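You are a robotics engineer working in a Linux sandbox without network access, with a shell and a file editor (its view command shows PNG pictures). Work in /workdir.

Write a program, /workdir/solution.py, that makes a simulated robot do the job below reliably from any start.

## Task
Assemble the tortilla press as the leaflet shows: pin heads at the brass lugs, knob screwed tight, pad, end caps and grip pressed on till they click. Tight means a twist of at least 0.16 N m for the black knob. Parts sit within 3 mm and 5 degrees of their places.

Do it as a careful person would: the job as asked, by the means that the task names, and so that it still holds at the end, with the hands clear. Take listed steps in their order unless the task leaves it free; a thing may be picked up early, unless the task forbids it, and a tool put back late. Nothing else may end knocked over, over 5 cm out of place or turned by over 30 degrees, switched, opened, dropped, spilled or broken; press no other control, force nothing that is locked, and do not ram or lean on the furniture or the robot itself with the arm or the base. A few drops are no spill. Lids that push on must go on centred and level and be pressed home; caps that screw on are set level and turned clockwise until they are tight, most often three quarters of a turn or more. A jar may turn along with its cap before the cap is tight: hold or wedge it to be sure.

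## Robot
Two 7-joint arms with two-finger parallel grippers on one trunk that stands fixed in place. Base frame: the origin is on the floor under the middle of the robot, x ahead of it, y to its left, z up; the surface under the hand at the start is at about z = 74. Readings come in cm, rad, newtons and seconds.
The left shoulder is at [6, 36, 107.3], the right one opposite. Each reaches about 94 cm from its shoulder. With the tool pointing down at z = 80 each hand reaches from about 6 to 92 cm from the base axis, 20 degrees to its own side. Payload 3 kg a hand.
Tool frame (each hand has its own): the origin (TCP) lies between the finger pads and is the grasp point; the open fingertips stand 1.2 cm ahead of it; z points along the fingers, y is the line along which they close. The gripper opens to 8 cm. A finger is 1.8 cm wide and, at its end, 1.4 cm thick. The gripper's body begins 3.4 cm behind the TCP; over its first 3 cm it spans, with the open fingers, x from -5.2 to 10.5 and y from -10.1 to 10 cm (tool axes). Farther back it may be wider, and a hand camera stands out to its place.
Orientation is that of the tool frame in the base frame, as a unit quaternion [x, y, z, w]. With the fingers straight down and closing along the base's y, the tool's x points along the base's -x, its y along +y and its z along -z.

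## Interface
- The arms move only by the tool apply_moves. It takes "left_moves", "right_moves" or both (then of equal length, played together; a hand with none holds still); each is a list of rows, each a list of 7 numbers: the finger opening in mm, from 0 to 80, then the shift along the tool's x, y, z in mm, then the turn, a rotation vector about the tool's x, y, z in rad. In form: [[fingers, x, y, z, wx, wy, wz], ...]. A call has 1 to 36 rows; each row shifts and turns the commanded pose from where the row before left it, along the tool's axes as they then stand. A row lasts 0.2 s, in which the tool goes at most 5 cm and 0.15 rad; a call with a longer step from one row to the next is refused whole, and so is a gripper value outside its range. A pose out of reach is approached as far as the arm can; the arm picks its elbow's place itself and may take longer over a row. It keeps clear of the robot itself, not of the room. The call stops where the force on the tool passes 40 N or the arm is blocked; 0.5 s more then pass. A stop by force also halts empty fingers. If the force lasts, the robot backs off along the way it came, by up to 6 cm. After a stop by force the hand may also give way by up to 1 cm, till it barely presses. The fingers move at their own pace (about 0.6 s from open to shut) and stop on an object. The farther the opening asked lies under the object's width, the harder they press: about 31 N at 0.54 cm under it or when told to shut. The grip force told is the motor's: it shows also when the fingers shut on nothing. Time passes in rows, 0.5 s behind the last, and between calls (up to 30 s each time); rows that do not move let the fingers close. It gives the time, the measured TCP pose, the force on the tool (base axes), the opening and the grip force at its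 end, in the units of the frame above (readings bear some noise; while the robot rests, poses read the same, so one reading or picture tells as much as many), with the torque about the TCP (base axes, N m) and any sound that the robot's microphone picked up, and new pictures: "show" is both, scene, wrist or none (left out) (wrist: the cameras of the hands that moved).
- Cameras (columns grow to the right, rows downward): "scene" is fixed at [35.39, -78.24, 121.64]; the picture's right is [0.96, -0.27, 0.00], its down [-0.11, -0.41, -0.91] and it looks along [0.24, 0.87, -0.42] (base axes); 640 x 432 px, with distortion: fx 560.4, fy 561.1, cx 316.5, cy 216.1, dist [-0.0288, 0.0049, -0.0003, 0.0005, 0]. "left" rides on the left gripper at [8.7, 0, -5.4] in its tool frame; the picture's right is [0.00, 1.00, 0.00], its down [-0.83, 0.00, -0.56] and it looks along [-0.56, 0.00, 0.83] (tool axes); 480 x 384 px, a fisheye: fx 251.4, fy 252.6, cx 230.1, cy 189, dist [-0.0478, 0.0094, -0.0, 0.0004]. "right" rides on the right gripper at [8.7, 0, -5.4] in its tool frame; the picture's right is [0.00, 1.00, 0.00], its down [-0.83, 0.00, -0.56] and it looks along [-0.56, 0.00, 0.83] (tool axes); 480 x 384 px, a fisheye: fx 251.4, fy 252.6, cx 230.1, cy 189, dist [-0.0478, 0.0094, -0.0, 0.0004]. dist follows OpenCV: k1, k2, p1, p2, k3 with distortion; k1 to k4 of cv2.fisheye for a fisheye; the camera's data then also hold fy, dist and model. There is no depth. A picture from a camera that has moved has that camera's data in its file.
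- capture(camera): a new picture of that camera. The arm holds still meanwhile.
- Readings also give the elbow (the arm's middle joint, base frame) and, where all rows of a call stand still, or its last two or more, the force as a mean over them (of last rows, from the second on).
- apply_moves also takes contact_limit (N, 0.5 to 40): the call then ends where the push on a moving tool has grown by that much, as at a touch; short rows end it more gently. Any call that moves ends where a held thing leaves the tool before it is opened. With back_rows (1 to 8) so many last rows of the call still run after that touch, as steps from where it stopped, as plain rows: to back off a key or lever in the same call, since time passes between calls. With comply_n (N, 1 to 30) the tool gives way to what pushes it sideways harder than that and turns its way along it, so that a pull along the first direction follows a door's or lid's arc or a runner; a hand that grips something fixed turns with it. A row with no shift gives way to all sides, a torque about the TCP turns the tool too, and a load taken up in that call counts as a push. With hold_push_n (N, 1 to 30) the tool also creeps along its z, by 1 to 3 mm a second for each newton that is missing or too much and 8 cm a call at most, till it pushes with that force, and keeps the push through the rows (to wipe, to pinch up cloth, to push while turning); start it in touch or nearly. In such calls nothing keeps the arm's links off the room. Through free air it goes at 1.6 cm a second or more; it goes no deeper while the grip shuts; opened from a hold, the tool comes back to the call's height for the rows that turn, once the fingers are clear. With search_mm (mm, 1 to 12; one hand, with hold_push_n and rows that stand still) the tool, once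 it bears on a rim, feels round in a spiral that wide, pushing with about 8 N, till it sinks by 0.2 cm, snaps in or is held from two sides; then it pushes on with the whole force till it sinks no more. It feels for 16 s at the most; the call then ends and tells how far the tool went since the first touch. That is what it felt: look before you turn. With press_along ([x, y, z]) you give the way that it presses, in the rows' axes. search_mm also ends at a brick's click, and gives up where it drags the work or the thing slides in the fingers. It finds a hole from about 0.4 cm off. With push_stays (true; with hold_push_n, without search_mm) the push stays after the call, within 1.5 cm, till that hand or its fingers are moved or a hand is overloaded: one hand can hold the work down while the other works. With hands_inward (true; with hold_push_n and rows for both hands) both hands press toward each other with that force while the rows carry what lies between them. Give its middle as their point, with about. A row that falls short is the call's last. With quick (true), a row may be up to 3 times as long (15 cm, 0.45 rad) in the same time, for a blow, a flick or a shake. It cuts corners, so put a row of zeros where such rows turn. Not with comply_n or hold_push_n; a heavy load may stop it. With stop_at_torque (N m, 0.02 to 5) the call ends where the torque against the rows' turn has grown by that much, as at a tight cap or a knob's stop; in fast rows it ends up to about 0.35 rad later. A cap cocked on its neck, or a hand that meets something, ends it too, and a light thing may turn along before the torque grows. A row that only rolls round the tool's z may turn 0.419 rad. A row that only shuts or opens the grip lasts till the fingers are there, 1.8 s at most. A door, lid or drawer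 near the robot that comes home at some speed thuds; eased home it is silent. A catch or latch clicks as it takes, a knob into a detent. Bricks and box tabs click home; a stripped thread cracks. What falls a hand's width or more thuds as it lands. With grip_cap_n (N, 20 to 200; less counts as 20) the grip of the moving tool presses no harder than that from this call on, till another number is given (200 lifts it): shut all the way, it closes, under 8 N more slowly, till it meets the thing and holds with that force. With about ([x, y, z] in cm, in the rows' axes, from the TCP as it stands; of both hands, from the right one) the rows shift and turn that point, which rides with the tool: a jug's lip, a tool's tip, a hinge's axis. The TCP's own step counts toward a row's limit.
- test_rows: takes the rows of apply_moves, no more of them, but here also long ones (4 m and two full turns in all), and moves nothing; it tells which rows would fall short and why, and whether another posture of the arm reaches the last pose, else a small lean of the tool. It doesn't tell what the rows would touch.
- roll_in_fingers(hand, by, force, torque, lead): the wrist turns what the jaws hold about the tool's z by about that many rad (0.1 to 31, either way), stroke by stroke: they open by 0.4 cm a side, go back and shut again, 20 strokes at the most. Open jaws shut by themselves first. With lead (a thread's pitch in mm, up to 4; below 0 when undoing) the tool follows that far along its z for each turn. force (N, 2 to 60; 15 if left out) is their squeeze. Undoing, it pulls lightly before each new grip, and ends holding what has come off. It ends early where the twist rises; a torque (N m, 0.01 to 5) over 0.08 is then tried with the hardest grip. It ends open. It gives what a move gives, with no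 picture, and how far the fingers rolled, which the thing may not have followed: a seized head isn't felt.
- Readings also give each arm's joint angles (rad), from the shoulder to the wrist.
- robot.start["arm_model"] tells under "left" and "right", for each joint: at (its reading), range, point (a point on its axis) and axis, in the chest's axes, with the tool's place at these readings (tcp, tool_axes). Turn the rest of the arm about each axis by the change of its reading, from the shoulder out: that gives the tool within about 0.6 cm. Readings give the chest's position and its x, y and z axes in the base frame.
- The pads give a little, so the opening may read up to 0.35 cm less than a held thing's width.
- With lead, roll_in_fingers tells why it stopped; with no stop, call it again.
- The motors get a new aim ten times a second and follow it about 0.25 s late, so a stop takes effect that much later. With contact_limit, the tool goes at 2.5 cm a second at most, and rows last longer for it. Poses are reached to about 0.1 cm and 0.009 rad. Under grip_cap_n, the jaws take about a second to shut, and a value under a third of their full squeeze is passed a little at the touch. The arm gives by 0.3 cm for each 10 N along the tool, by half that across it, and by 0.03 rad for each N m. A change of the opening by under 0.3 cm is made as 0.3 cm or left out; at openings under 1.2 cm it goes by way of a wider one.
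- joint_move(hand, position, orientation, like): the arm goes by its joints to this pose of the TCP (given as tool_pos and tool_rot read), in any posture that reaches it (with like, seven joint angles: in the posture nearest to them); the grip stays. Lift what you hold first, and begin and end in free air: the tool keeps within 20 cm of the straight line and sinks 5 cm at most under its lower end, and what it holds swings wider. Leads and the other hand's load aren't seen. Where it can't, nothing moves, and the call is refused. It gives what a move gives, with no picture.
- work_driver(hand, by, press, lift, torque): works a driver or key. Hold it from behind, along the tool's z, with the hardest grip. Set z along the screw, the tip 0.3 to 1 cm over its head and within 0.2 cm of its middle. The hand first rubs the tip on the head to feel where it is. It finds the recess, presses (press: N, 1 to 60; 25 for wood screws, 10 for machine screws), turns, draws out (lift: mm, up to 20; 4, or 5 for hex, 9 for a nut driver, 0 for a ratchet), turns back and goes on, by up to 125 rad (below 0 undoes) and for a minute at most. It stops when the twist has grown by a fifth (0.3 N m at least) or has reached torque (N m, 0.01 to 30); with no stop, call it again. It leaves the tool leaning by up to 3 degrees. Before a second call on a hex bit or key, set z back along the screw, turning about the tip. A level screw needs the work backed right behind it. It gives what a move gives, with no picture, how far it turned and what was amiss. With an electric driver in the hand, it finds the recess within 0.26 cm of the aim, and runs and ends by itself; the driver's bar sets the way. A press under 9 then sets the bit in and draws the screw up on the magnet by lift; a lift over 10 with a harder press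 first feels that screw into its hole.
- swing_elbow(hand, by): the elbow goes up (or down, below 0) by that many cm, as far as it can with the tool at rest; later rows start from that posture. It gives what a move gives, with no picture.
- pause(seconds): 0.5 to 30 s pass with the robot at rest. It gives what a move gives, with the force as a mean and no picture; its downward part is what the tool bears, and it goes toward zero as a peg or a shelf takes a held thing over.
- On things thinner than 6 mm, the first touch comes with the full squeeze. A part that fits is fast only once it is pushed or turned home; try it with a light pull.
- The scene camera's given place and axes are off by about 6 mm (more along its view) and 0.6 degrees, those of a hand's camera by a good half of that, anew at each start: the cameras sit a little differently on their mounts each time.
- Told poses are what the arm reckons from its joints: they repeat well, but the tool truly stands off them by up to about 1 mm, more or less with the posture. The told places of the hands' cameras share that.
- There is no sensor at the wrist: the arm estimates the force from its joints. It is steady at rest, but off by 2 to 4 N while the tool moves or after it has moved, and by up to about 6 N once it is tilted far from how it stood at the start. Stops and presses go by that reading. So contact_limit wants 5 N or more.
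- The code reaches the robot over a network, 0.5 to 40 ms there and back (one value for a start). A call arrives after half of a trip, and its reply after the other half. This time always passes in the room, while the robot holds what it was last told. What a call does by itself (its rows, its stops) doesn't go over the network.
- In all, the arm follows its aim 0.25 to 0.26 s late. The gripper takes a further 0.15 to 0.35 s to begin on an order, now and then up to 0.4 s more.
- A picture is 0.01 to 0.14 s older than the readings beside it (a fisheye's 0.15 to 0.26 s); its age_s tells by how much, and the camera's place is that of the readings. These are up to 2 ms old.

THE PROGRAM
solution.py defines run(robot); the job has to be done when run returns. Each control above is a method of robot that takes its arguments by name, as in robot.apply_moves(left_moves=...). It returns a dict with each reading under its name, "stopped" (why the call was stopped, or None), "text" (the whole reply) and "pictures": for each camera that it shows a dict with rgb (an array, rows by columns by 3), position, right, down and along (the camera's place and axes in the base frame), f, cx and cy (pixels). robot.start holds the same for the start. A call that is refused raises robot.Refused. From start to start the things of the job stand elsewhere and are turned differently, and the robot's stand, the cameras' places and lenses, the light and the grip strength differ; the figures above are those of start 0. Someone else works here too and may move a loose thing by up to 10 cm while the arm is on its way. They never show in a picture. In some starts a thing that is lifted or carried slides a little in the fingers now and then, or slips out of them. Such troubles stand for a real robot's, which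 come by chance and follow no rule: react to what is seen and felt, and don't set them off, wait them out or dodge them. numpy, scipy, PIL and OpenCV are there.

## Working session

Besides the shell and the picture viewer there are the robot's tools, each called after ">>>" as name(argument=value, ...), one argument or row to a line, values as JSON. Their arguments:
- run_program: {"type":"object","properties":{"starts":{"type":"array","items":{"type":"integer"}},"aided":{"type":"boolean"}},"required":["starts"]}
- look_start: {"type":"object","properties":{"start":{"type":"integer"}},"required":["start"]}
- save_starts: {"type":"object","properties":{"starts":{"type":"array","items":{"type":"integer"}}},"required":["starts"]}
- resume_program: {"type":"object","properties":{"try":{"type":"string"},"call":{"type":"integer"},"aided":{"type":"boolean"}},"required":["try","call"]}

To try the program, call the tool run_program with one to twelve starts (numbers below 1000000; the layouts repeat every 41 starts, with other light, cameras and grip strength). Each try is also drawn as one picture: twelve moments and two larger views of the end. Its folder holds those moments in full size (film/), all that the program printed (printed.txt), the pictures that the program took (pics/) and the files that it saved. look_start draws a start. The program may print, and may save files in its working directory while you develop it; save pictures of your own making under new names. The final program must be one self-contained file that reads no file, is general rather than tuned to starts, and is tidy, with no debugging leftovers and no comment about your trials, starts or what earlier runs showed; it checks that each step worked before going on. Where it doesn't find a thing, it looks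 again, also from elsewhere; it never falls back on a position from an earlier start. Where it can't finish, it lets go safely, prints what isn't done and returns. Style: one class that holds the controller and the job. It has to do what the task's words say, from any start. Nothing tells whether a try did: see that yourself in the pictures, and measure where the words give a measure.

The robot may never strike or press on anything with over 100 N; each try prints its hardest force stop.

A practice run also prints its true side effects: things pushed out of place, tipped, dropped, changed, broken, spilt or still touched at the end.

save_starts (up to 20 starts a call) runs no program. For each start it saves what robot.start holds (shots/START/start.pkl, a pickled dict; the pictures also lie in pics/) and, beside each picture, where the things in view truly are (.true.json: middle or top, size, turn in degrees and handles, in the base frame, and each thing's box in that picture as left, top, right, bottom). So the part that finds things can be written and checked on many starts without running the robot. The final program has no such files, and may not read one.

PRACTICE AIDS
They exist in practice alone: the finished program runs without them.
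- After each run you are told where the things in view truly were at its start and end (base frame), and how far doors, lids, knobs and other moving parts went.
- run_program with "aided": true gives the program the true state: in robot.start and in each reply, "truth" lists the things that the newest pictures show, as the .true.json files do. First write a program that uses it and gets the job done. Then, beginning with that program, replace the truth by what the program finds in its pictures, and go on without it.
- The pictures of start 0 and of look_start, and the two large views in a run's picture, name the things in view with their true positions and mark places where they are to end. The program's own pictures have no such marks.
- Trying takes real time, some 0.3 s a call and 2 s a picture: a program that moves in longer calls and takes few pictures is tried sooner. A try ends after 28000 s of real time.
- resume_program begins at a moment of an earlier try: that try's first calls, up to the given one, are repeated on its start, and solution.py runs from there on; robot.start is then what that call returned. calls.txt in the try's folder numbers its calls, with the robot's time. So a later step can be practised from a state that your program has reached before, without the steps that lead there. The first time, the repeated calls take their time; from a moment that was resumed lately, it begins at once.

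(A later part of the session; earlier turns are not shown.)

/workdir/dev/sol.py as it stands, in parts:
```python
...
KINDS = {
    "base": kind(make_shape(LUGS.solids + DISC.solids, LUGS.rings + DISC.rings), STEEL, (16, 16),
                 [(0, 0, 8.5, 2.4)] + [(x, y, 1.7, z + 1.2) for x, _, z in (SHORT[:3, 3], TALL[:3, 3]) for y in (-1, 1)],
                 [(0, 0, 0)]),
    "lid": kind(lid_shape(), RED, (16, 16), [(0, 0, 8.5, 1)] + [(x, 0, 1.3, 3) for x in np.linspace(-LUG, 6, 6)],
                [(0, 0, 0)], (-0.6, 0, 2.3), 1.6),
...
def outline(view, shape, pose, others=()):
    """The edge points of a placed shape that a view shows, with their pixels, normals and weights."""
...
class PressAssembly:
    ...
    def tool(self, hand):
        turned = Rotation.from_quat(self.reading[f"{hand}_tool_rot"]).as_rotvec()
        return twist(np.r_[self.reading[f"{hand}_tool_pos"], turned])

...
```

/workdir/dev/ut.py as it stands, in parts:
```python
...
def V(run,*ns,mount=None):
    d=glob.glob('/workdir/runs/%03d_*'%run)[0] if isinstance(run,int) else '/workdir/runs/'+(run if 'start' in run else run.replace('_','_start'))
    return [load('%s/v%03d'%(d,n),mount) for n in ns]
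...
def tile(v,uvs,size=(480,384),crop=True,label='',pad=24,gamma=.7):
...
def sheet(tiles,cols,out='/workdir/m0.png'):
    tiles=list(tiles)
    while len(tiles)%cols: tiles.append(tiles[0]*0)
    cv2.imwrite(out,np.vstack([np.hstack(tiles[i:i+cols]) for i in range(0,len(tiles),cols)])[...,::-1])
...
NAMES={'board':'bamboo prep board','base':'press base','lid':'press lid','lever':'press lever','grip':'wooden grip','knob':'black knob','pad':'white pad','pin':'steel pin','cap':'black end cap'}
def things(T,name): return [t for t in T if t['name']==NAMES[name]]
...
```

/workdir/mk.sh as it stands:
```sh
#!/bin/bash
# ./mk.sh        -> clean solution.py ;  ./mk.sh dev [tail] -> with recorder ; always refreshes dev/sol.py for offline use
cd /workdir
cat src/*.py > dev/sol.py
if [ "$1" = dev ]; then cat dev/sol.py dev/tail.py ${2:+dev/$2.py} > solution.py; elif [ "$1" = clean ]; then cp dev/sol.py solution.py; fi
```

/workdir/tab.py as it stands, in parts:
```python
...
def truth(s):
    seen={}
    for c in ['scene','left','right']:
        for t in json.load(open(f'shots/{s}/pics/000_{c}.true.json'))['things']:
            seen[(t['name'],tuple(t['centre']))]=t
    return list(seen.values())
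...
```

```bash
cd /workdir; ./mk.sh dev; python3 -c "import ast;ast.parse(open('solution.py').read())"; python3 -m pyflakes solution.py 2>/dev/null | head; nproc; df -h . | tail -1
```

```text
2
/dev/vda        252G  2.4G   79G   3% /
```

>>> run_program(
  starts=[0,1,3,5,9,12,20,22,38,14,27,33],
  aided=true,
)

```text
start 0: the program ran to its end; ended at 1343 s after 640 calls; force stops 0; side effects: none; picture: runs/032_start0/film.png
truly, at the start (base frame, cm): press base middle [70.8, 3.6, 79.3], turned 93.0 degrees; press lid middle [69.6, 34.0, 76.9], turned 127.0 degrees; press lever middle [66.6, -30.2, 76.2], turned -89.0 degrees; steel pin middle [53.3, -16.1, 77.0], turned -179.0 degrees; steel pin middle [59.8, -16.0, 77.0], turned -179.0 degrees; white pad middle [50.3, 15.8, 76.3], turned -135.0 degrees; black knob middle [48.4, 29.5, 76.8], turned -171.0 degrees; wooden grip middle [73.2, -23.1, 76.7], turned -89.0 degrees; black end cap middle [68.8, -9.7, 76.2], turned 90.0 degrees; black end cap middle [74.8, -15.1, 76.2], turned 90.0 degrees; bamboo prep board middle [65.5, 5.3, 75.5], turned -89.0 degrees; leaflet middle [98.1, 13.4, 87.3], turned -89.0 degrees
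truly, at the end (base frame, cm): press base middle [61.0, 9.8, 79.3], turned 138.0 degrees; press lid middle [62.0, 11.0, 79.3], turned 138.0 degrees; press lever middle [60.9, 9.8, 82.0], turned 138.0 degrees; steel pin middle [68.0, 17.5, 79.1], turned -132.0 degrees; steel pin middle [54.0, 2.0, 81.9], turned 48.0 degrees; white pad middle [61.4, 10.2, 80.2], turned 137.0 degrees; black knob middle [58.5, 14.9, 80.0], turned 138.0 degrees; wooden grip middle [68.7, 18.5, 81.9], turned 138.0 degrees; black end cap middle [70.3, 15.5, 79.1], turned -132.0 degrees; black end cap middle [56.2, 0.0, 81.9], turned -132.0 degrees
The press is assembled.
setbacks: ['a part slipped out of the fingers', "the lid isn't where it was"]

start 1: the program ran to its end; ended at 1211 s after 568 calls; force stops 0; side effects: none; picture: runs/032_start1/film.png
truly, at the start (base frame, cm): press base middle [73.7, 5.5, 79.3], turned 78.0 degrees; press lid middle [73.9, 33.4, 76.9], turned -83.0 degrees; press lever middle [65.8, -28.1, 76.2], turned -92.0 degrees; steel pin middle [53.3, -13.3, 77.0], turned 178.0 degrees; steel pin middle [59.8, -13.6, 77.0], turned 178.0 degrees; white pad middle [57.3, 28.0, 76.3], turned 129.0 degrees; black knob middle [45.6, 44.7, 75.6], turned 77.0 degrees; wooden grip middle [72.8, -21.4, 76.7], turned -92.0 degrees; black end cap middle [69.1, -7.9, 76.2], turned 86.0 degrees; black end cap middle [74.9, -13.6, 76.2], turned 86.0 degrees; bamboo prep board middle [66.7, 7.4, 75.5], turned -92.0 degrees
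truly, at the end (base frame, cm): press base middle [58.9, 2.9, 79.3], turned 139.0 degrees; press lid middle [59.9, 4.1, 79.3], turned 139.0 degrees; press lever middle [58.8, 2.8, 82.0], turned 139.0 degrees; steel pin middle [52.1, -5.1, 81.9], turned 49.0 degrees; steel pin middle [65.8, 10.7, 79.1], turned 49.0 degrees; white pad middle [59.2, 3.4, 80.2], turned 139.0 degrees; black knob middle [56.3, 7.9, 80.0], turned -45.0 degrees; wooden grip middle [66.5, 11.7, 81.9], turned 139.0 degrees; black end cap middle [68.1, 8.7, 79.1], turned -128.0 degrees; black end cap middle [54.3, -7.1, 81.9], turned 49.0 degrees
The press is assembled.
setbacks: ['a part slipped out of the fingers']

start 3: the program ran to its end; ended at 1116 s after 529 calls; force stops 0; side effects: none; picture: runs/032_start3/film.png
truly, at the start (base frame, cm): press base middle [63.3, -6.3, 79.3], turned -89.0 degrees; press lid middle [64.2, 13.8, 76.9], turned -93.0 degrees; press lever middle [62.4, -41.8, 76.2], turned -89.0 degrees; steel pin middle [49.1, -27.8, 77.0], turned -179.0 degrees; steel pin middle [55.6, -27.7, 77.0], turned -179.0 degrees; white pad middle [47.2, 1.6, 76.3], turned -39.0 degrees; black knob middle [46.9, 21.2, 76.8], turned 94.0 degrees; wooden grip middle [69.1, -34.7, 76.7], turned -89.0 degrees; black end cap middle [64.6, -21.4, 76.2], turned 90.0 degrees; black end cap middle [70.7, -26.8, 76.2], turned 90.0 degrees; bamboo prep board middle [61.3, -6.3, 75.5], turned -89.0 degrees
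truly, at the end (base frame, cm): press base middle [58.7, -8.5, 79.3], turned -75.0 degrees; press lid middle [57.3, -8.9, 79.3], turned -75.0 degrees; press lever middle [58.8, -8.5, 82.0], turned -75.0 degrees; steel pin middle [48.6, -11.1, 79.1], turned -165.0 degrees; steel pin middle [68.8, -5.7, 81.9], turned -165.0 degrees; white pad middle [58.2, -8.7, 80.2], turned -75.0 degrees; black knob middle [58.2, -14.1, 80.0], turned 46.0 degrees; wooden grip middle [47.5, -11.5, 81.9], turned -75.0 degrees; black end cap middle [47.8, -8.2, 79.1], turned 15.0 degrees; black end cap middle [68.0, -2.8, 81.9], turned -165.0 degrees
The press is assembled.
setbacks: []

start 5: the program ran to its end; ended at 1240 s after 589 calls; force stops 0; side effects: none; picture: runs/032_start5/film.png
truly, at the start (base frame, cm): press base middle [70.7, -2.2, 79.3], turned 111.0 degrees; press lid middle [72.7, 22.0, 76.9], turned 95.0 degrees; press lever middle [66.7, -40.1, 76.2], turned -90.0 degrees; steel pin middle [53.6, -25.9, 77.0], turned -180.0 degrees; steel pin middle [60.1, -25.8, 77.0], turned -180.0 degrees; white pad middle [46.0, 9.8, 75.1], turned -178.0 degrees; black knob middle [54.0, 20.6, 76.8], turned 54.0 degrees; wooden grip middle [73.4, -33.0, 76.7], turned -90.0 degrees; black end cap middle [69.1, -19.6, 76.2], turned 89.0 degrees; black end cap middle [75.1, -25.1, 76.2], turned 89.0 degrees; bamboo prep board middle [66.1, -4.6, 75.5], turned -90.0 degrees
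truly, at the end (base frame, cm): press base middle [59.5, -9.0, 79.3], turned 145.0 degrees; press lid middle [60.4, -7.8, 79.3], turned 145.0 degrees; press lever middle [59.5, -9.0, 82.0], turned 145.0 degrees; steel pin middle [65.6, -0.6, 79.1], turned 54.0 degrees; steel pin middle [53.5, -17.6, 81.9], turned 55.0 degrees; white pad middle [59.8, -8.6, 80.2], turned 144.0 degrees; black knob middle [56.4, -4.3, 80.0], turned 46.0 degrees; wooden grip middle [66.2, 0.5, 81.9], turned 145.0 degrees; black end cap middle [68.1, -2.3, 79.1], turned -94.0 degrees; black end cap middle [56.0, -19.4, 81.9], turned -125.0 degrees
The press is assembled.
setbacks: ['a part slipped out of the fingers']

start 9: the program ran to its end; ended at 394 s after 215 calls; force stops 0; side effects: none; picture: runs/032_start9/film.png
truly, at the start (base frame, cm): press base middle [57.2, 8.2, 79.3], turned -91.0 degrees; press lid middle [61.3, 29.6, 76.9], turned 76.0 degrees; press lever middle [55.2, -27.3, 76.2], turned -91.0 degrees; steel pin middle [42.3, -12.8, 77.0], turned 179.0 degrees; steel pin middle [48.8, -12.9, 77.0], turned 179.0 degrees; white pad middle [39.1, 28.5, 76.3], turned 50.0 degrees; black knob middle [44.8, 45.8, 76.8], turned -143.0 degrees; wooden grip middle [62.1, -20.4, 76.7], turned -91.0 degrees; black end cap middle [58.0, -6.9, 76.2], turned 89.0 degrees; black end cap middle [63.9, -12.5, 76.2], turned 89.0 degrees; bamboo prep board middle [55.2, 8.2, 75.5], turned -91.0 degrees; leaflet middle [89.5, 14.4, 87.3], turned -95.0 degrees
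truly, at the end (base frame, cm): press base middle [53.5, 5.2, 79.3], turned -61.0 degrees; press lid middle [54.3, 25.0, 76.9], turned 39.0 degrees; press lever middle [55.2, -27.3, 76.2], turned -91.0 degrees; steel pin middle [42.3, -12.8, 77.0], turned 179.0 degrees; steel pin middle [48.8, -12.9, 77.0], turned 179.0 degrees; white pad middle [39.1, 28.6, 76.3], turned 50.0 degrees; black knob middle [44.7, 45.8, 76.8], turned -143.0 degrees; wooden grip middle [62.0, -20.3, 76.7], turned -91.0 degrees; black end cap middle [58.0, -6.9, 76.2], turned 88.0 degrees; black end cap middle [63.9, -12.5, 76.2], turned 88.0 degrees; bamboo prep board middle [55.0, 8.3, 75.5], turned -91.0 degrees
Stopped, as the press isn't where it was. Not done: lid, pin, cap, pad, knob, lever, pin, cap, grip.
setbacks: ["the press isn't where it was", "the press isn't where it was", "the press isn't where it was", "the press isn't where it was", "the press isn't where it was"]

start 12: the program ran to its end; ended at 1259 s after 603 calls; force stops 0; side effects: none; picture: runs/032_start12/film.png
truly, at the start (base frame, cm): press base middle [61.0, -0.5, 79.3], turned -100.0 degrees; press lid middle [74.3, 25.1, 76.9], turned -104.0 degrees; press lever middle [66.3, -36.5, 76.2], turned -92.0 degrees; steel pin middle [53.8, -21.7, 77.0], turned 178.0 degrees; steel pin middle [60.3, -22.0, 77.0], turned 178.0 degrees; white pad middle [55.8, 14.5, 76.3], turned -92.0 degrees; black knob middle [47.6, 26.1, 75.5], turned -93.0 degrees; wooden grip middle [73.3, -29.8, 76.7], turned -92.0 degrees; black end cap middle [69.6, -16.2, 76.2], turned 88.0 degrees; black end cap middle [75.4, -21.9, 76.2], turned 88.0 degrees; bamboo prep board middle [67.2, -1.0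, 75.5], turned -92.0 degrees
truly, at the end (base frame, cm): press base middle [61.1, -0.1, 79.3], turned -98.0 degrees; press lid middle [59.7, 0.0, 79.3], turned -98.0 degrees; press lever middle [60.5, 0.0, 82.0], turned -97.0 degrees; steel pin middle [50.8, 1.3, 79.1], turned 173.0 degrees; steel pin middle [72.5, -11.9, 76.1], turned 98.0 degrees; white pad middle [60.6, -0.1, 80.2], turned -98.0 degrees; black knob middle [58.5, -5.1, 80.0], turned 47.0 degrees; wooden grip middle [73.3, -29.8, 76.7], turned -92.0 degrees; black end cap middle [51.2, 4.3, 79.1], turned 173.0 degrees; black end cap middle [75.4, -21.9, 76.2], turned 88.0 degrees
Stopped, as the pin didn't go home. Not done: pin, cap, grip.
setbacks: ['the lever had to be searched for', "the pin didn't go home", "the pin didn't go home", "the pin didn't go home", "the pin didn't go home", "the pin didn't go home"]

start 20: the program ran to its end; ended at 1668 s after 801 calls; force stops 0; side effects: none; picture: runs/032_start20/film.png
truly, at the start (base frame, cm): press base middle [79.5, 0.6, 79.3], turned 88.0 degrees; press lid middle [78.5, 32.4, 76.9], turned -167.0 degrees; press lever middle [70.7, -32.0, 76.2], turned -92.0 degrees; steel pin middle [58.2, -17.3, 77.0], turned 178.0 degrees; steel pin middle [64.7, -17.6, 77.0], turned 178.0 degrees; white pad middle [53.0, 17.7, 75.1], turned 3.0 degrees; black knob middle [55.7, 28.1, 76.8], turned -170.0 degrees; wooden grip middle [77.7, -25.3, 76.7], turned -92.0 degrees; black end cap middle [74.0, -11.7, 76.2], turned 87.0 degrees; black end cap middle [79.8, -17.4, 76.2], turned 87.0 degrees; bamboo prep board middle [71.5, 3.5, 75.5], turned -92.0 degrees
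truly, at the end (base frame, cm): press base middle [62.1, 3.0, 79.3], turned 142.0 degrees; press lid middle [63.0, 4.2, 79.3], turned 142.0 degrees; press lever middle [62.0, 2.7, 81.9], turned 142.0 degrees; steel pin middle [68.6, 11.1, 79.1], turned 52.0 degrees; steel pin middle [70.7, -8.7, 76.1], turned 121.0 degrees; white pad middle [62.4, 3.4, 80.2], turned -37.0 degrees; black knob middle [59.2, 7.7, 80.0], turned -139.0 degrees; wooden grip middle [77.5, -25.3, 76.7], turned -92.0 degrees; black end cap middle [70.9, 9.3, 79.1], turned 50.0 degrees; black end cap middle [79.6, -17.5, 76.2], turned 89.0 degrees
Stopped, as the pin didn't go home. Not done: pin, cap, grip.
setbacks: ['a part slipped out of the fingers', 'a part slipped out of the fingers', "the lid didn't go home", 'a part slipped out of the fingers', "the pin didn't go home", "the pin didn't go home", "the pin didn't go home", "the pin didn't go home", "the pin didn't go home"]

start 22: the program ran to its end; ended at 1263 s after 614 calls; force stops 0; side effects: none; picture: runs/032_start22/film.png
truly, at the start (base frame, cm): press base middle [73.8, -5.9, 79.3], turned 78.0 degrees; press lid middle [62.8, 22.6, 76.9], turned 83.0 degrees; press lever middle [66.0, -39.9, 76.2], turned -90.0 degrees; steel pin middle [52.8, -25.7, 77.0], turned -180.0 degrees; steel pin middle [59.3, -25.7, 77.0], turned -180.0 degrees; white pad middle [50.8, 6.6, 76.3], turned 176.0 degrees; black knob middle [47.7, 36.2, 76.8], turned 50.0 degrees; wooden grip middle [72.7, -32.9, 76.7], turned -90.0 degrees; black end cap middle [68.4, -19.5, 76.2], turned 90.0 degrees; black end cap middle [74.4, -24.9, 76.2], turned 90.0 degrees; bamboo prep board middle [65.3, -4.4, 75.5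], turned -90.0 degrees
truly, at the end (base frame, cm): press base middle [56.7, -9.4, 79.3], turned 113.0 degrees; press lid middle [58.2, -8.7, 79.3], turned 113.0 degrees; press lever middle [57.9, -8.8, 82.0], turned 113.0 degrees; steel pin middle [66.4, -5.4, 79.1], turned 23.0 degrees; steel pin middle [47.1, -13.4, 81.9], turned 23.0 degrees; white pad middle [57.3, -9.1, 80.2], turned 112.0 degrees; black knob middle [56.6, -3.7, 80.0], turned 35.0 degrees; wooden grip middle [68.7, -4.2, 81.5], turned 113.0 degrees; black end cap middle [67.5, -8.2, 79.1], turned 23.0 degrees; black end cap middle [48.2, -16.2, 81.9], turned 20.0 degrees
The press is assembled.
setbacks: ['a part slipped out of the fingers']

start 38: the program ran to its end; ended at 1422 s after 707 calls; force stops 0; side effects: none; picture: runs/032_start38/film.png
truly, at the start (base frame, cm): press base middle [58.7, -6.3, 79.3], turned -89.0 degrees; press lid middle [63.6, 22.1, 76.9], turned 60.0 degrees; press lever middle [57.7, -41.8, 76.2], turned -89.0 degrees; steel pin middle [44.5, -27.8, 77.0], turned -179.0 degrees; steel pin middle [51.0, -27.7, 77.0], turned -179.0 degrees; white pad middle [43.8, -2.9, 76.3], turned 119.0 degrees; black knob middle [42.4, 27.3, 76.8], turned 28.0 degrees; wooden grip middle [64.4, -34.8, 76.7], turned -89.0 degrees; black end cap middle [59.9, -21.4, 76.2], turned 90.0 degrees; black end cap middle [66.0, -26.8, 76.2], turned 90.0 degrees; bamboo prep board middle [56.7, -6.4, 75.5], turned -89.0 degrees
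truly, at the end (base frame, cm): press base middle [59.1, -5.3, 79.3], turned -45.0 degrees; press lid middle [58.1, -6.3, 79.3], turned -44.0 degrees; press lever middle [59.1, -5.3, 82.0], turned -44.0 degrees; steel pin middle [51.7, -12.6, 79.1], turned -135.0 degrees; steel pin middle [66.3, 2.2, 81.9], turned -134.0 degrees; white pad middle [58.8, -5.6, 80.2], turned 136.0 degrees; black knob middle [61.4, -10.3, 80.0], turned 10.0 degrees; wooden grip middle [51.0, -13.7, 81.9], turned -44.0 degrees; black end cap middle [49.6, -10.5, 79.1], turned 47.0 degrees; black end cap middle [64.2, 4.4, 81.9], turned -137.0 degrees; bamboo prep board middle [56.7, -6.4, 75.5], turned -89.0 degrees
The press is assembled.
setbacks: ["the press isn't where it was", 'a part slipped out of the fingers', 'a part slipped out of the fingers']

start 14: the program ran to its end; ended at 1287 s after 638 calls; force stops 0; side effects: none; picture: runs/032_start14/film.png
truly, at the start (base frame, cm): press base middle [68.2, 5.5, 79.3], turned -89.0 degrees; press lid middle [73.6, 34.7, 76.9], turned -157.0 degrees; press lever middle [67.2, -30.1, 76.2], turned -89.0 degrees; steel pin middle [53.9, -16.0, 77.0], turned -179.0 degrees; steel pin middle [60.4, -15.9, 77.0], turned -179.0 degrees; white pad middle [50.0, 22.8, 76.3], turned -108.0 degrees; black knob middle [56.8, 44.6, 76.8], turned 50.0 degrees; wooden grip middle [73.8, -23.0, 76.7], turned -89.0 degrees; black end cap middle [69.4, -9.6, 76.2], turned 90.0 degrees; black end cap middle [75.4, -15.0, 76.2], turned 90.0 degrees; bamboo prep board middle [66.2, 5.4, 75.5], turned -89.0 degrees
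truly, at the end (base frame, cm): press base middle [59.9, 3.4, 79.3], turned -58.0 degrees; press lid middle [58.6, 2.5, 79.3], turned -58.0 degrees; press lever middle [59.9, 3.5, 82.0], turned -58.0 degrees; steel pin middle [51.0, -2.1, 79.1], turned -148.0 degrees; steel pin middle [68.7, 9.0, 81.9], turned -148.0 degrees; white pad middle [59.4, 3.1, 80.2], turned 122.0 degrees; black knob middle [60.9, -2.1, 80.0], turned -37.0 degrees; wooden grip middle [50.0, -2.7, 81.9], turned -58.0 degrees; black end cap middle [49.4, 0.4, 79.1], turned 32.0 degrees; black end cap middle [67.1, 11.6, 81.9], turned -148.0 degrees
The press is assembled.
setbacks: ['a part slipped out of the fingers']

start 27: the program ran to its end; ended at 1298 s after 617 calls; force stops 0; side effects: none; picture: runs/032_start27/film.png
truly, at the start (base frame, cm): press base middle [62.5, -3.0, 79.3], turned -90.0 degrees; press lid middle [65.2, 29.0, 76.9], turned -167.0 degrees; press lever middle [61.0, -38.5, 76.2], turned -90.0 degrees; steel pin middle [47.9, -24.2, 77.0], turned -180.0 degrees; steel pin middle [54.4, -24.2, 77.0], turned -180.0 degrees; white pad middle [46.6, 17.8, 76.3], turned 168.0 degrees; black knob middle [46.3, 36.6, 76.8], turned 55.0 degrees; wooden grip middle [67.8, -31.5, 76.7], turned -90.0 degrees; black end cap middle [63.5, -18.1, 76.2], turned 89.0 degrees; black end cap middle [69.5, -23.6, 76.2], turned 89.0 degrees; bamboo prep board middle [60.5, -3.0, 75.5], turned -90.0 degrees
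truly, at the end (base frame, cm): press base middle [58.4, -4.4, 79.3], turned -74.0 degrees; press lid middle [56.8, -4.9, 79.3], turned -75.0 degrees; press lever middle [58.4, -4.5, 82.0], turned -74.0 degrees; steel pin middle [48.2, -7.2, 79.1], turned -164.0 degrees; steel pin middle [68.4, -1.6, 81.9], turned -164.0 degrees; white pad middle [57.8, -4.7, 80.2], turned 106.0 degrees; black knob middle [57.7, -10.1, 80.0], turned 41.0 degrees; wooden grip middle [47.2, -7.7, 81.9], turned -74.0 degrees; black end cap middle [47.4, -4.3, 79.1], turned -164.0 degrees; black end cap middle [67.6, 1.3, 81.9], turned -165.0 degrees
The press is assembled.
setbacks: ["the pin didn't go home", "the pin didn't go home", 'a part slipped out of the fingers']

start 33: the program ran to its end; ended at 1547 s after 782 calls; force stops 0; side effects: none; picture: runs/032_start33/film.png
truly, at the start (base frame, cm): press base middle [73.2, -1.0, 79.3], turned 160.0 degrees; press lid middle [75.8, 26.5, 76.9], turned 169.0 degrees; press lever middle [65.9, -40.1, 76.2], turned -92.0 degrees; steel pin middle [53.3, -25.3, 77.0], turned 178.0 degrees; steel pin middle [59.8, -25.6, 77.0], turned 178.0 degrees; white pad middle [52.5, 14.8, 76.3], turned -86.0 degrees; black knob middle [56.4, 41.7, 75.6], turned 178.0 degrees; wooden grip middle [72.9, -33.3, 76.7], turned -92.0 degrees; black end cap middle [69.1, -19.8, 76.2], turned 87.0 degrees; black end cap middle [74.9, -25.5, 76.2], turned 87.0 degrees; bamboo prep board middle [66.7, -4.6, 75.5], turned -92.0 degrees
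truly, at the end (base frame, cm): press base middle [61.0, -4.8, 79.3], turned -126.0 degrees; press lid middle [59.8, -4.0, 79.3], turned -126.0 degrees; press lever middle [65.9, -40.1, 76.2], turned -92.0 degrees; steel pin middle [52.7, 1.4, 79.1], turned 144.0 degrees; steel pin middle [59.8, -25.6, 77.0], turned 178.0 degrees; white pad middle [60.7, -4.6, 80.2], turned -126.0 degrees; black knob middle [56.4, -7.9, 80.0], turned 134.0 degrees; wooden grip middle [72.9, -33.3, 76.7], turned -92.0 degrees; black end cap middle [54.5, 3.8, 79.1], turned 143.0 degrees; black end cap middle [74.9, -25.5, 76.2], turned 87.0 degrees
Stopped, as the lever had to be searched for. Not done: lever, pin, cap, grip.
setbacks: ['a part slipped out of the fingers', 'a part slipped out of the fingers', 'a part slipped out of the fingers', 'the knob had to be searched for', 'the lever had to be searched for', 'the lever had to be searched for', 'the lever had to be searched for', 'the lever had to be searched for', 'the lever had to be searched for']
```

```bash
cd /workdir; ls runs/032_start22 | grep -v "^v"; cat runs/032_start22/printed.txt; ./lg 032_22 | grep -v "^ *find" | grep -n "do_step" 
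```

```text
calls.txt
film
film.png
log.txt
pics
printed.txt
solution.py
The press is assembled.
setbacks: ['a part slipped out of the fingers']
30:> do_step 0 lid @94
51:> do_step 1 pin @135
90:> do_step 2 cap @189
143:> do_step 3 pad @269
178:> do_step 4 knob @329
216:> do_step 5 lever @401
241:> do_step 6 pin @441
271:> do_step 7 cap @481
316:> do_step 8 grip @535
```

View /workdir/runs/032_start22/film.png

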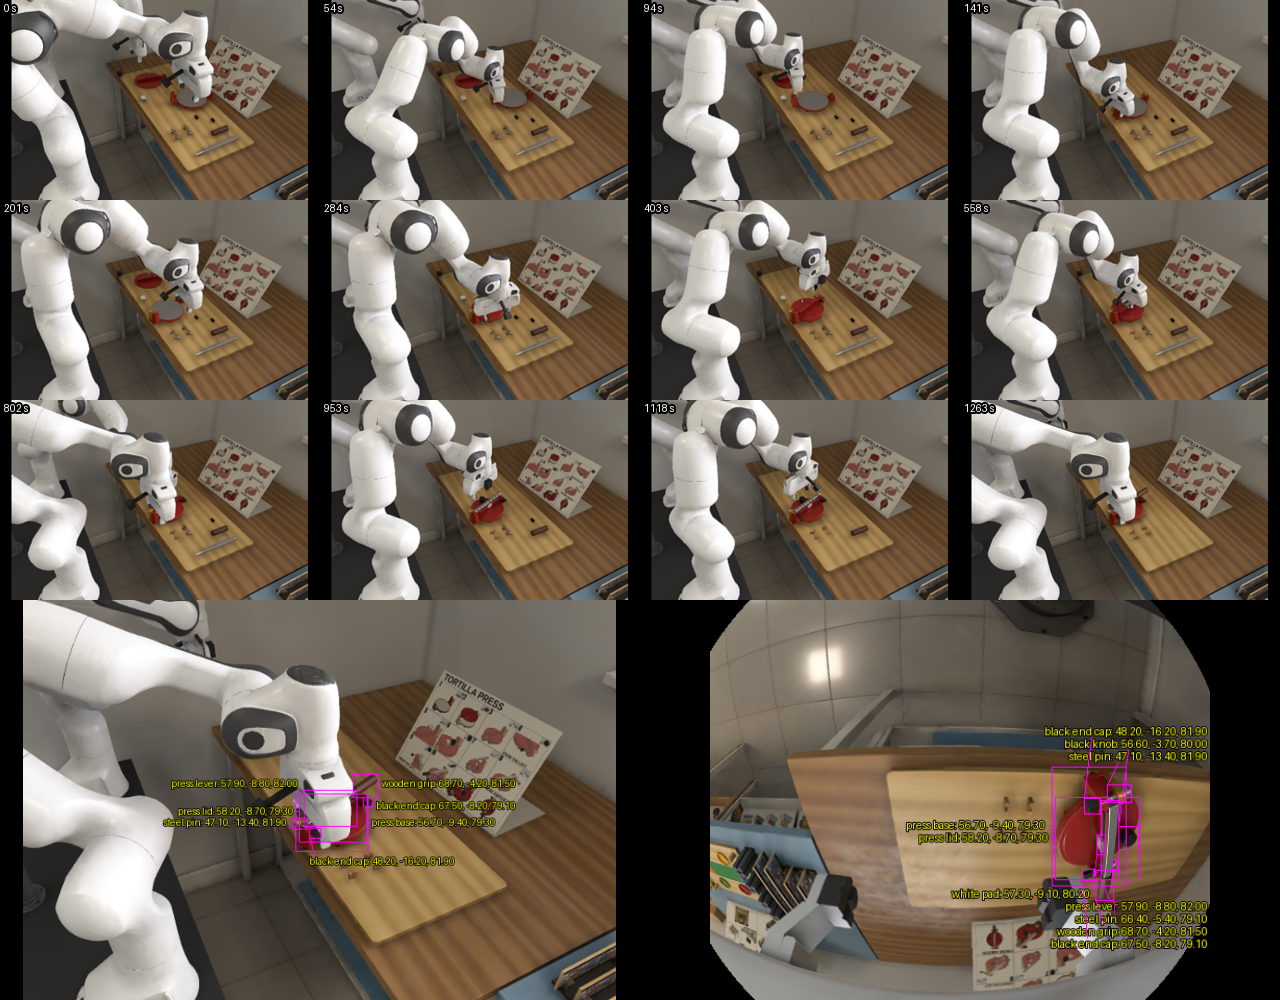

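```bash
cd /workdir; ./lg 032_22 | grep -v "^ *find" | sed -n '216,400p' | cut -c1-200
```

```text
> do_step 5 lever @401
 > locate lever @401
 > pick right lever @409
 track lever v073 share 0.69 err [ 1.2 0.13 -0. ] dyaw -0.0 tilt 90
 .415 r cl9 at [ 70.12 -39.79 76.65] F [0.7, 0.5, 0.1] op 3.04
 fingers r 0.0 1.57
 > line_up lever @417
 hold v074 share 0.68 [ 0.03 -0.01 -0.06 -0.01 -0.51 -0.1 ] err [-1.16 -0.49 -0.12] dyaw -0.2 tilt 90
 measure lid v074 share 0.58 misfit [-0.1 0.02 -0.08 -0.29 0.11 -0.04] err [ 0.07 -0.03 -0.07] dyaw -0.3 tilt 0
 press v074 share 0.64 at [57.36 -9.13] -157.2 err [-0.04 -0.03 0. ] dyaw -0.2 tilt 0
 .423 r cl9 at [ 54.59 -10.23 85.68] F [0.2, 0.7, -1.2] op 1.57
 hold v075 share 0.88 [ 0.02 0. -0.08 -0. 0.3 0.01] err [-1.21 -0.5 -0.07] dyaw -0.5 tilt 89
 measure lid ['v074', 'v075'] share 0.64 misfit [-0.07 0.02 -0.02 -0.02 -0.09 0.1 ] err [ 0.03 -0.02 -0.03] dyaw -0.1 tilt 0
 press ['v074', 'v075'] share 0.64 at [57.35 -9.12] -157.2 err [-0.05 -0.02 0. ] dyaw -0.2 tilt 0
 home_in r [-0.06 -0.02 -0.04 -0.36 -0.24 -0.14]
 > lower lever @429
 .431 r cl7 at [ 54.53 -10.28 82.42] F [0.3, 0.1, -1.4] op 1.57 TOUCH row 18
 short_by -0.05
 fingers r 2.3 2.27
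 .433 r cl7 at [ 54.5 -10.29 85.89] F [0.3, 1.1, -0.2] op 2.27
 > inspect lever @433
 measure lid ['v076', 'v077'] share 0.51 misfit [ 0.01 -0.01 -0.07 -0.1 0.06 -0.1 ] err [-0.05 0. -0.07] dyaw -0.4 tilt 0
 measure lever ['v076', 'v077'] share 0.71 misfit [ 0.01 0.03 -0.04 -0.05 -0.08 -0.11] err [-1.14 -0.52 0.06] dyaw -0.4 tilt 90
 press ['v076', 'v077'] share 0.57 at [57.36 -9.08] -157.3 err [-0.04 0.02 0. ] dyaw -0.3 tilt 0
 measure lever ['v076', 'v077'] share 0.71 misfit [ 0.01 0.03 -0.05 -0.1 -0.08 -0.13] err [-1.14 -0.52 0.05] dyaw -0.4 tilt 90
> do_step 6 pin @441
 > locate pin @441
 > pick right pin @449
 track pin v080 share 0.67 err [ 0.02 -0.07 -0. ] dyaw -179.3 tilt 90
 home_in r [0.05 0.05 0.04 0. 0. 0.21]
 .459 r cl9 at [ 59.08 -28.88 77.66] F [0.5, 0.2, 0.0] op 3.2
 fingers r 0.0 1.67
 > line_up pin @461
 hold v081 share 0.52 [-0.05 0.02 0.01 -0.1 -1.23 0.05] err [-0.09 0.14 -0.03] dyaw 177.5 tilt 90
 measure lid v081 share 0.56 misfit [-0.02 -0.01 -0.09 -0.14 0.11 -0.25] err [-0.14 -0.03 -0.09] dyaw -0.6 tilt 0
 measure lever v081 share 0.65 misfit [-0.03 0.03 -0.07 -0.16 -0.12 0.04] err [-1.22 -0.54 0.03] dyaw -0.3 tilt 90
 press v081 share 0.58 at [57.24 -9.13] -157.4 err [-0.16 -0.03 0. ] dyaw -0.4 tilt 0
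 .467 r cl9 at [43.79 -3.84 82.66] F [0.4, 0.4, -0.6] op 1.67
 hold v082 share 0.47 [-0.05 -0.01 0.02 0.07 -1.31 -0.08] err [-0.15 0.08 -0.02] dyaw 173.8 tilt 88
 measure lid ['v081', 'v082'] share 0.54 misfit [ 0. -0.04 -0.09 -0.22 0.12 -0.24] err [-0.14 -0.05 -0.09] dyaw -0.6 tilt 0
 measure lever ['v081', 'v082'] share 0.61 misfit [-0.04 0.03 -0.03 -0.18 -0.08 0.11] err [-1.18 -0.57 0.07] dyaw -0.3 tilt 90
 press ['v081', 'v082'] share 0.54 at [57.27 -9.16] -157.4 err [-0.13 -0.06 0.01] dyaw -0.4 tilt 0
 > slide_in pin @469
 .470 r cl8 at [44.62 -5.93 82.64] F [0.0, 0.9, -1.1] op 1.66
 .471 r cl8 at [45.27 -7.42 82.73] F [0.9, 1.4, -0.4] op 1.66
 .472 r cl8 at [45.84 -8.74 82.75] F [2.8, 2.5, -2.3] op 1.66
 .473 r cl8 at [ 46.43 -10.17 82.77] F [1.0, 2.3, -1.4] op 1.66 TOUCH row 15
 short_by 0.22
 fingers r 2.4 2.36
 .475 r cl7 at [ 46.39 -10.18 86.28] F [0.0, 1.5, -0.4] op 2.36
 > inspect pin @475
 measure lid ['v083', 'v084'] share 0.51 misfit [ 0. -0.06 -0.08 -0.17 0.08 -0.6 ] err [-0.06 0.01 -0.08] dyaw -0.9 tilt 0
 measure lever ['v083', 'v084'] share 0.68 misfit [-0.06 0.01 -0.03 -0.24 -0.04 0.06] err [-1.18 -0.5 0.07] dyaw -0.3 tilt 90
 press ['v083', 'v084'] share 0.56 at [57.36 -9.12] -157.3 err [-0.04 -0.02 0.01] dyaw -0.3 tilt 0
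 measure pin ['v083', 'v084'] share 0.42 misfit [-0.13 -0.01 0.01 -0. -0.19 -0.39] err [-0.03 0.09 0.12] dyaw 179.3 tilt 90
> do_step 7 cap @481
 > locate cap @481
 > pick right cap @489
 track cap v087 share 0.74 err [-0.07 0.03 0. ] dyaw 88.1 tilt 90
 .497 r cl9 at [ 74.26 -24.69 76.91] F [0.7, 1.8, -1.3] op 3.25
 fingers r 0.0 1.75
 > line_up cap @499
 hold v088 share 0.68 [ 0.01 -0. -0.05 -0.11 0.28 0.01] err [0. 0.04 0.02] dyaw -76.6 tilt 90
 measure lid v088 share 0.55 misfit [-0.12 -0.05 -0.01 -0.06 -0.06 -0.79] err [ 0.09 0.09 -0.01] dyaw -1.1 tilt 0
 measure lever v088 share 0.70 misfit [-0.04 0.09 -0.06 -0.26 -0.14 -0.16] err [-1.15 -0.53 0.04] dyaw -0.5 tilt 90
 press v088 share 0.55 at [57.38 -9.07] -157.3 err [-0.02 0.03 0.01] dyaw -0.3 tilt 0
 .505 r cl9 at [ 50.08 -18.51 82.54] F [-0.7, 0.5, -0.2] op 1.75
 hold v089 share 0.66 [ 0.01 -0. -0.05 -0.2 0.18 0.03] err [0.02 0.04 0.04] dyaw -78.0 tilt 90
 measure lid ['v088', 'v089'] share 0.54 misfit [-0.12 -0.07 0.07 -0.03 -0.23 -0.74] err [0.05 0.07 0.06] dyaw -0.9 tilt 0
 measure lever ['v088', 'v089'] share 0.67 misfit [ 0.02 0.11 -0.14 -0.14 -0.3 -0.32] err [-1.21 -0.63 -0.04] dyaw -0.4 tilt 90
 press ['v088', 'v089'] share 0.48 at [57.36 -9.12] -157.1 err [-0.04 -0.02 0.01] dyaw -0.1 tilt 0
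 > slip_on cap @507
 .509 r cl6 at [ 49.08 -16.23 82.65] F [0.3, 1.1, -1.8] op 1.75
 hold v090 share 0.63 [ 0.01 -0.01 -0.05 -0.21 0.12 0.03] err [0.01 0.03 0.02] dyaw -78.0 tilt 90
 measure pin v090 share 0.56 misfit [-0.29 -0.09 -0.06 -0.05 0.1 0.02] err [-0.04 -0.01 0.03] dyaw 178.9 tilt 90
 short_by -0.34
 short_by -0.34
 fingers r 2.5 2.45
 .512 r cl7 at [ 49.09 -16.22 86.19] F [0.6, 0.5, -0.9] op 2.45
 > inspect cap @512
 measure lid ['v091', 'v092'] share 0.47 misfit [-0.11 -0.08 0.02 0.02 -0.06 -0.91] err [0.05 0.11 0.02] dyaw -1.2 tilt 0
 measure lever ['v091', 'v092'] share 0.71 misfit [-0.01 0.03 -0.07 -0.18 -0.13 -0.6 ] err [-1.21 -0.49 0.03] dyaw -0.8 tilt 90
 press ['v091', 'v092'] share 0.53 at [57.37 -9.07] -157.2 err [-0.03 0.03 0.01] dyaw -0.2 tilt 0
 measure cap ['v091', 'v092'] share 0.53 misfit [ 0.31 0.01 -0. -0.06 0.03 0.03] err [0.01 0.06 0.03] dyaw -11.2 tilt 90
 > click_cap cap @518
 measure lid v093 share 0.52 misfit [-0.08 -0.07 -0.01 0. 0.03 -0.89] err [-0. 0.12 -0.01] dyaw -1.1 tilt 0
 measure lever v093 share 0.64 misfit [-0.03 0.05 -0.06 -0.19 -0.1 -0.38] err [-1.21 -0.48 0.05] dyaw -0.6 tilt 90
 press v093 share 0.56 at [57.34 -9.05] -157.2 err [-0.06 0.05 0.01] dyaw -0.2 tilt 0
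 measure pin v093 share 0.48 misfit [-0.24 -0.07 -0.05 -0.06 0.14 0.01] err [-0.02 0.04 0.04] dyaw 178.8 tilt 90
 measure cap v093 share 0.65 misfit [ 0.3 -0.01 0.01 -0.14 0.07 0.09] err [-0. 0.08 0.04] dyaw -11.1 tilt 90
 .524 r cl6 at [ 47.84 -13.37 82.3 ] F [-0.1, 0.9, -0.1] op 8.0
 .525 r apply {} at [ 47.87 -13.38 82.34] F [0.6, 0.3, 2.0] op 7.29 heard: snap
 fingers r 0.0 7.29
 fingers r 8.2 8.0
 .527 r cl7 at [ 47.87 -13.36 85.8 ] F [0.4, 0.6, -0.9] op 8.0
 > inspect cap @527
 measure lid ['v094', 'v095'] share 0.51 misfit [-0.02 -0.05 -0.03 0.08 0.1 -1.04] err [-0.02 0.02 -0.03] dyaw -1.3 tilt 0
 measure lever ['v094', 'v095'] share 0.71 misfit [-0.04 0.01 -0.04 -0.25 -0.06 -0.48] err [-1.19 -0.49 0.06] dyaw -0.8 tilt 90
 press ['v094', 'v095'] share 0.54 at [57.37 -9.09] -157.3 err [-0.03 0.01 0.01] dyaw -0.3 tilt 0
 measure cap ['v094', 'v095'] share 0.51 misfit [ 0.46 0. 0.02 -0.19 0.11 0.15] err [-0.06 0.09 0.05] dyaw 0.9 tilt 90
> do_step 8 grip @535
 > locate grip @535
 > move_aside grip @543
 > pick right grip @543
 track grip v098 share 0.82 err [ 0. 0.07 -0. ] dyaw 0.0 tilt 90
 .551 r cl9 at [ 73.1 -32.7 77.01] F [0.3, 0.5, -0.7] op 4.1
 fingers r 0.0 2.56
 > put_down @553
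 hold v099 share 0.72 [ 0. 0. -0.04 0.14 0.2 0.06] err [0.05 0.05 0.05] dyaw -0.2 tilt 90
 .558 r cl6 at [63.69 7.76 76.99] F [-0.3, 1.5, 0.1] op 2.56 TOUCH row 17
 fingers r 3.5 3.46
 .560 r cl7 at [63.66 7.74 80.49] F [0.9, 1.9, -1.6] op 3.46
 > locate grip @560
 > pick left grip @571
 track grip v102 share 0.72 err [-0.05 -0.05 -0. ] dyaw -0.0 tilt 90
 .577 l cl9 at [63.53 7.63 77.03] F [-0.5, -1.2, 0.6] op 4.1
 fingers l 0.0 2.56
 > line_up grip @579
 hold v103 share 0.61 [-0.03 0. 0.03 -0.35 0.01 0.08] err [-0.07 -0.08 -0.05] dyaw -0.1 tilt 90
 measure lid v103 share 0.50 misfit [-0.18 -0.11 -0.05 0.05 0.16 -0.9 ] err [ 0.13 0.13 -0.05] dyaw -1.2 tilt 0
 measure lever v103 share 0.48 misfit [-0.06 -0.06 -0.05 -0.25 -0.1 -0.23] err [-1.16 -0.43 0.05] dyaw -0.6 tilt 90
 press v103 share 0.62 at [57.41 -9.11] -157.3 err [ 0.01 -0.01 0.01] dyaw -0.3 tilt 0
 .585 l cl9 at [72.52 -2.8 82.27] F [-0.8, -1.3, 0.3] op 2.56
 hold v104 share 0.70 [-0.08 -0. 0.05 -0.27 -0.17 -0.05] err [-0.12 -0.14 0.01] dyaw -0.5 tilt 90
 measure lid ['v103', 'v104'] share 0.50 misfit [-0.2 -0.12 -0.06 0.04 0.2 -0.68] err [ 0.15 0.15 -0.06] dyaw -1.0 tilt 0
 measure lever ['v103', 'v104'] share 0.49 misfit [-0.08 -0.05 -0.07 -0.26 -0.14 -0.26] err [-1.14 -0.42 0.03] dyaw -0.6 tilt 90
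 press ['v103', 'v104'] share 0.61 at [57.4 -9.1] -157.3 err [ 0. -0. 0.01] dyaw -0.3 tilt 0
 > press_grip grip @587
 > slide_in grip @587
 .588 l cl8 at [70.64 -3.67 82.29] F [-1.2, 0.3, -0.5] op 2.56
 .589 l cl8 at [69.21 -4.21 82.28] F [-0.7, -1.0, -0.4] op 2.56
 .590 l cl8 at [68.88 -4.19 82.3 ] F [1.3, -0.8, -0.5] op 2.56 TOUCH row 8
 short_by 1.17
 .594 r cl6 at [ 45.77 -13.97 81.47] F [-1.0, 1.2, -0.7] op 1.46 TOUCH row 27
 short_by 1.14
 .595 l cl40 at [68.88 -4.38 82.28] F [9.0, 3.7, -0.6] op 2.56
 .596 l cl40 at [68.55 -4.23 82.38] F [17.4, 5.7, -1.2] op 2.56 heard: snap
 fingers l 3.3 3.26
 .599 l cl7 at [68.28 -4.51 85.8 ] F [-0.7, -1.0, 0.5] op 3.26
 > inspect grip @599
 measure lid ['v105', 'v106'] share 0.57 misfit [-0.05 0.01 -0.07 -0.06 0.24 -0.23] err [-0.06 -0.01 -0.07] dyaw -0.6 tilt 0
 measure lever ['v105', 'v106'] share 0.62 misfit [-0.08 -0.17 -0.11 -0.3 -0.37 -0.94] err [-1.19 -0.3 -0.11] dyaw -1.3 tilt 92
 press ['v105', 'v106'] share 0.48 at [56.7 -9.3] -157.4 err [-0. 0.1 0.01] dyaw -0.4 tilt 0
 measure grip ['v105', 'v106'] share 0.61 misfit [-1.25 -0.12 -0.23 -0.03 -0.93 0.79] err [-0.07 -0.04 0.08] dyaw -0.5 tilt 92
> withdraw @610
calls 614 views 106 clock 1262.7 real 1504
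```

```bash
cd /workdir; cat tab.py | head -30; ./py - <<'E'
from ut import *
import collections
for n in NAMES:
    c=collections.defaultdict(list)
    for s in range(43):
        for t in things(truth(s),n): c[tuple(np.round(sorted(t['size']),2))].append(s)
    print(n)
    for k,v in sorted(c.items()): print('   ',k,sorted(set(v)) if len(set(v))<20 else len(set(v)))
E
```

```text
import json,glob,pickle,sys
def truth(s):
    seen={}
    for c in ['scene','left','right']:
        for t in json.load(open(f'shots/{s}/pics/000_{c}.true.json'))['things']:
            seen[(t['name'],tuple(t['centre']))]=t
    return list(seen.values())
if __name__=='__main__':
  for s in range(0,43):
    T=truth(s)
    def f(n,z=False):
        for t in T:
            if t['name']==n: return '%3.0f %3.0f %4.0f'%(t['centre'][0],t['centre'][1],t['yaw'])+((' t%d z%.1f'%(t['tilt'],t['foot_top_z'][0])) if z else '')
        return '?'
    print(s,'B',f('bamboo prep board'),'|base',f('press base'),'|lid',f('press lid'),'|pad',f('white pad',1),'|knob',f('black knob',1),'|lf',f('leaflet'))
board
    (np.float64(3.1), np.float64(36.0), np.float64(82.0)) 43
base
    (np.float64(7.8), np.float64(17.0), np.float64(23.2)) 43
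lid
    (np.float64(3.0), np.float64(17.0), np.float64(20.0)) 43
lever
    (np.float64(1.6), np.float64(1.6), np.float64(22.8)) 43
grip
    (np.float64(2.6), np.float64(2.6), np.float64(8.5)) 43
knob
    (np.float64(2.8), np.float64(3.2), np.float64(3.2)) 43
pad
    (np.float64(1.8), np.float64(2.3), np.float64(3.0)) 43
pin
    (np.float64(1.8), np.float64(1.8), np.float64(6.9)) 43
cap
    (np.float64(1.6), np.float64(1.8), np.float64(1.8)) 43
```

```bash
cd /workdir; ./lg 032_22 | grep -n "find lever" | cut -c1-220;  ./py - <<'E'
from ut import *
vs=V('032_22',71,72,73,74,75,76,77,81,82)
tiles=[]
for v in vs:
    st=v.state
    T=things(v.truth,'lever')
    if st['held'] and st['held'][0]=='lever': P=v.tool@st['held'][2]
    elif any(n=='lever' for n,p in st['loose']): P=[p for n,p in st['loose'] if n=='lever'][0]
    else: P=st['press']@[p for n,p in st['fitted'] if n=='lever'][0]
    e=outline(v,KINDS['lever'].shape,P)
    tiles.append(tile(v,[e.pixels[::2]],(420,330)))
sheet(tiles,3)
E
```

```text
4: find lever v005 | share 0.70 at [ 65.84 -39.76 76.2 ] h -0 up 1.00 err [-0.16 0.14 -0. ] dyaw -0.2 tilt 90
44: find lever v019 | share 0.70 at [ 65.8 -39.74 76.2 ] h -0 up 1.00 err [-0.1 0.16 -0. ] dyaw -0.1 tilt 90
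243: find lever v072 | share 0.66 at [ 66.99 -39.85 76.2 ] h -0 up 1.00 err [ 1.09 0.05 -0. ] dyaw -0.3 tilt 90
```

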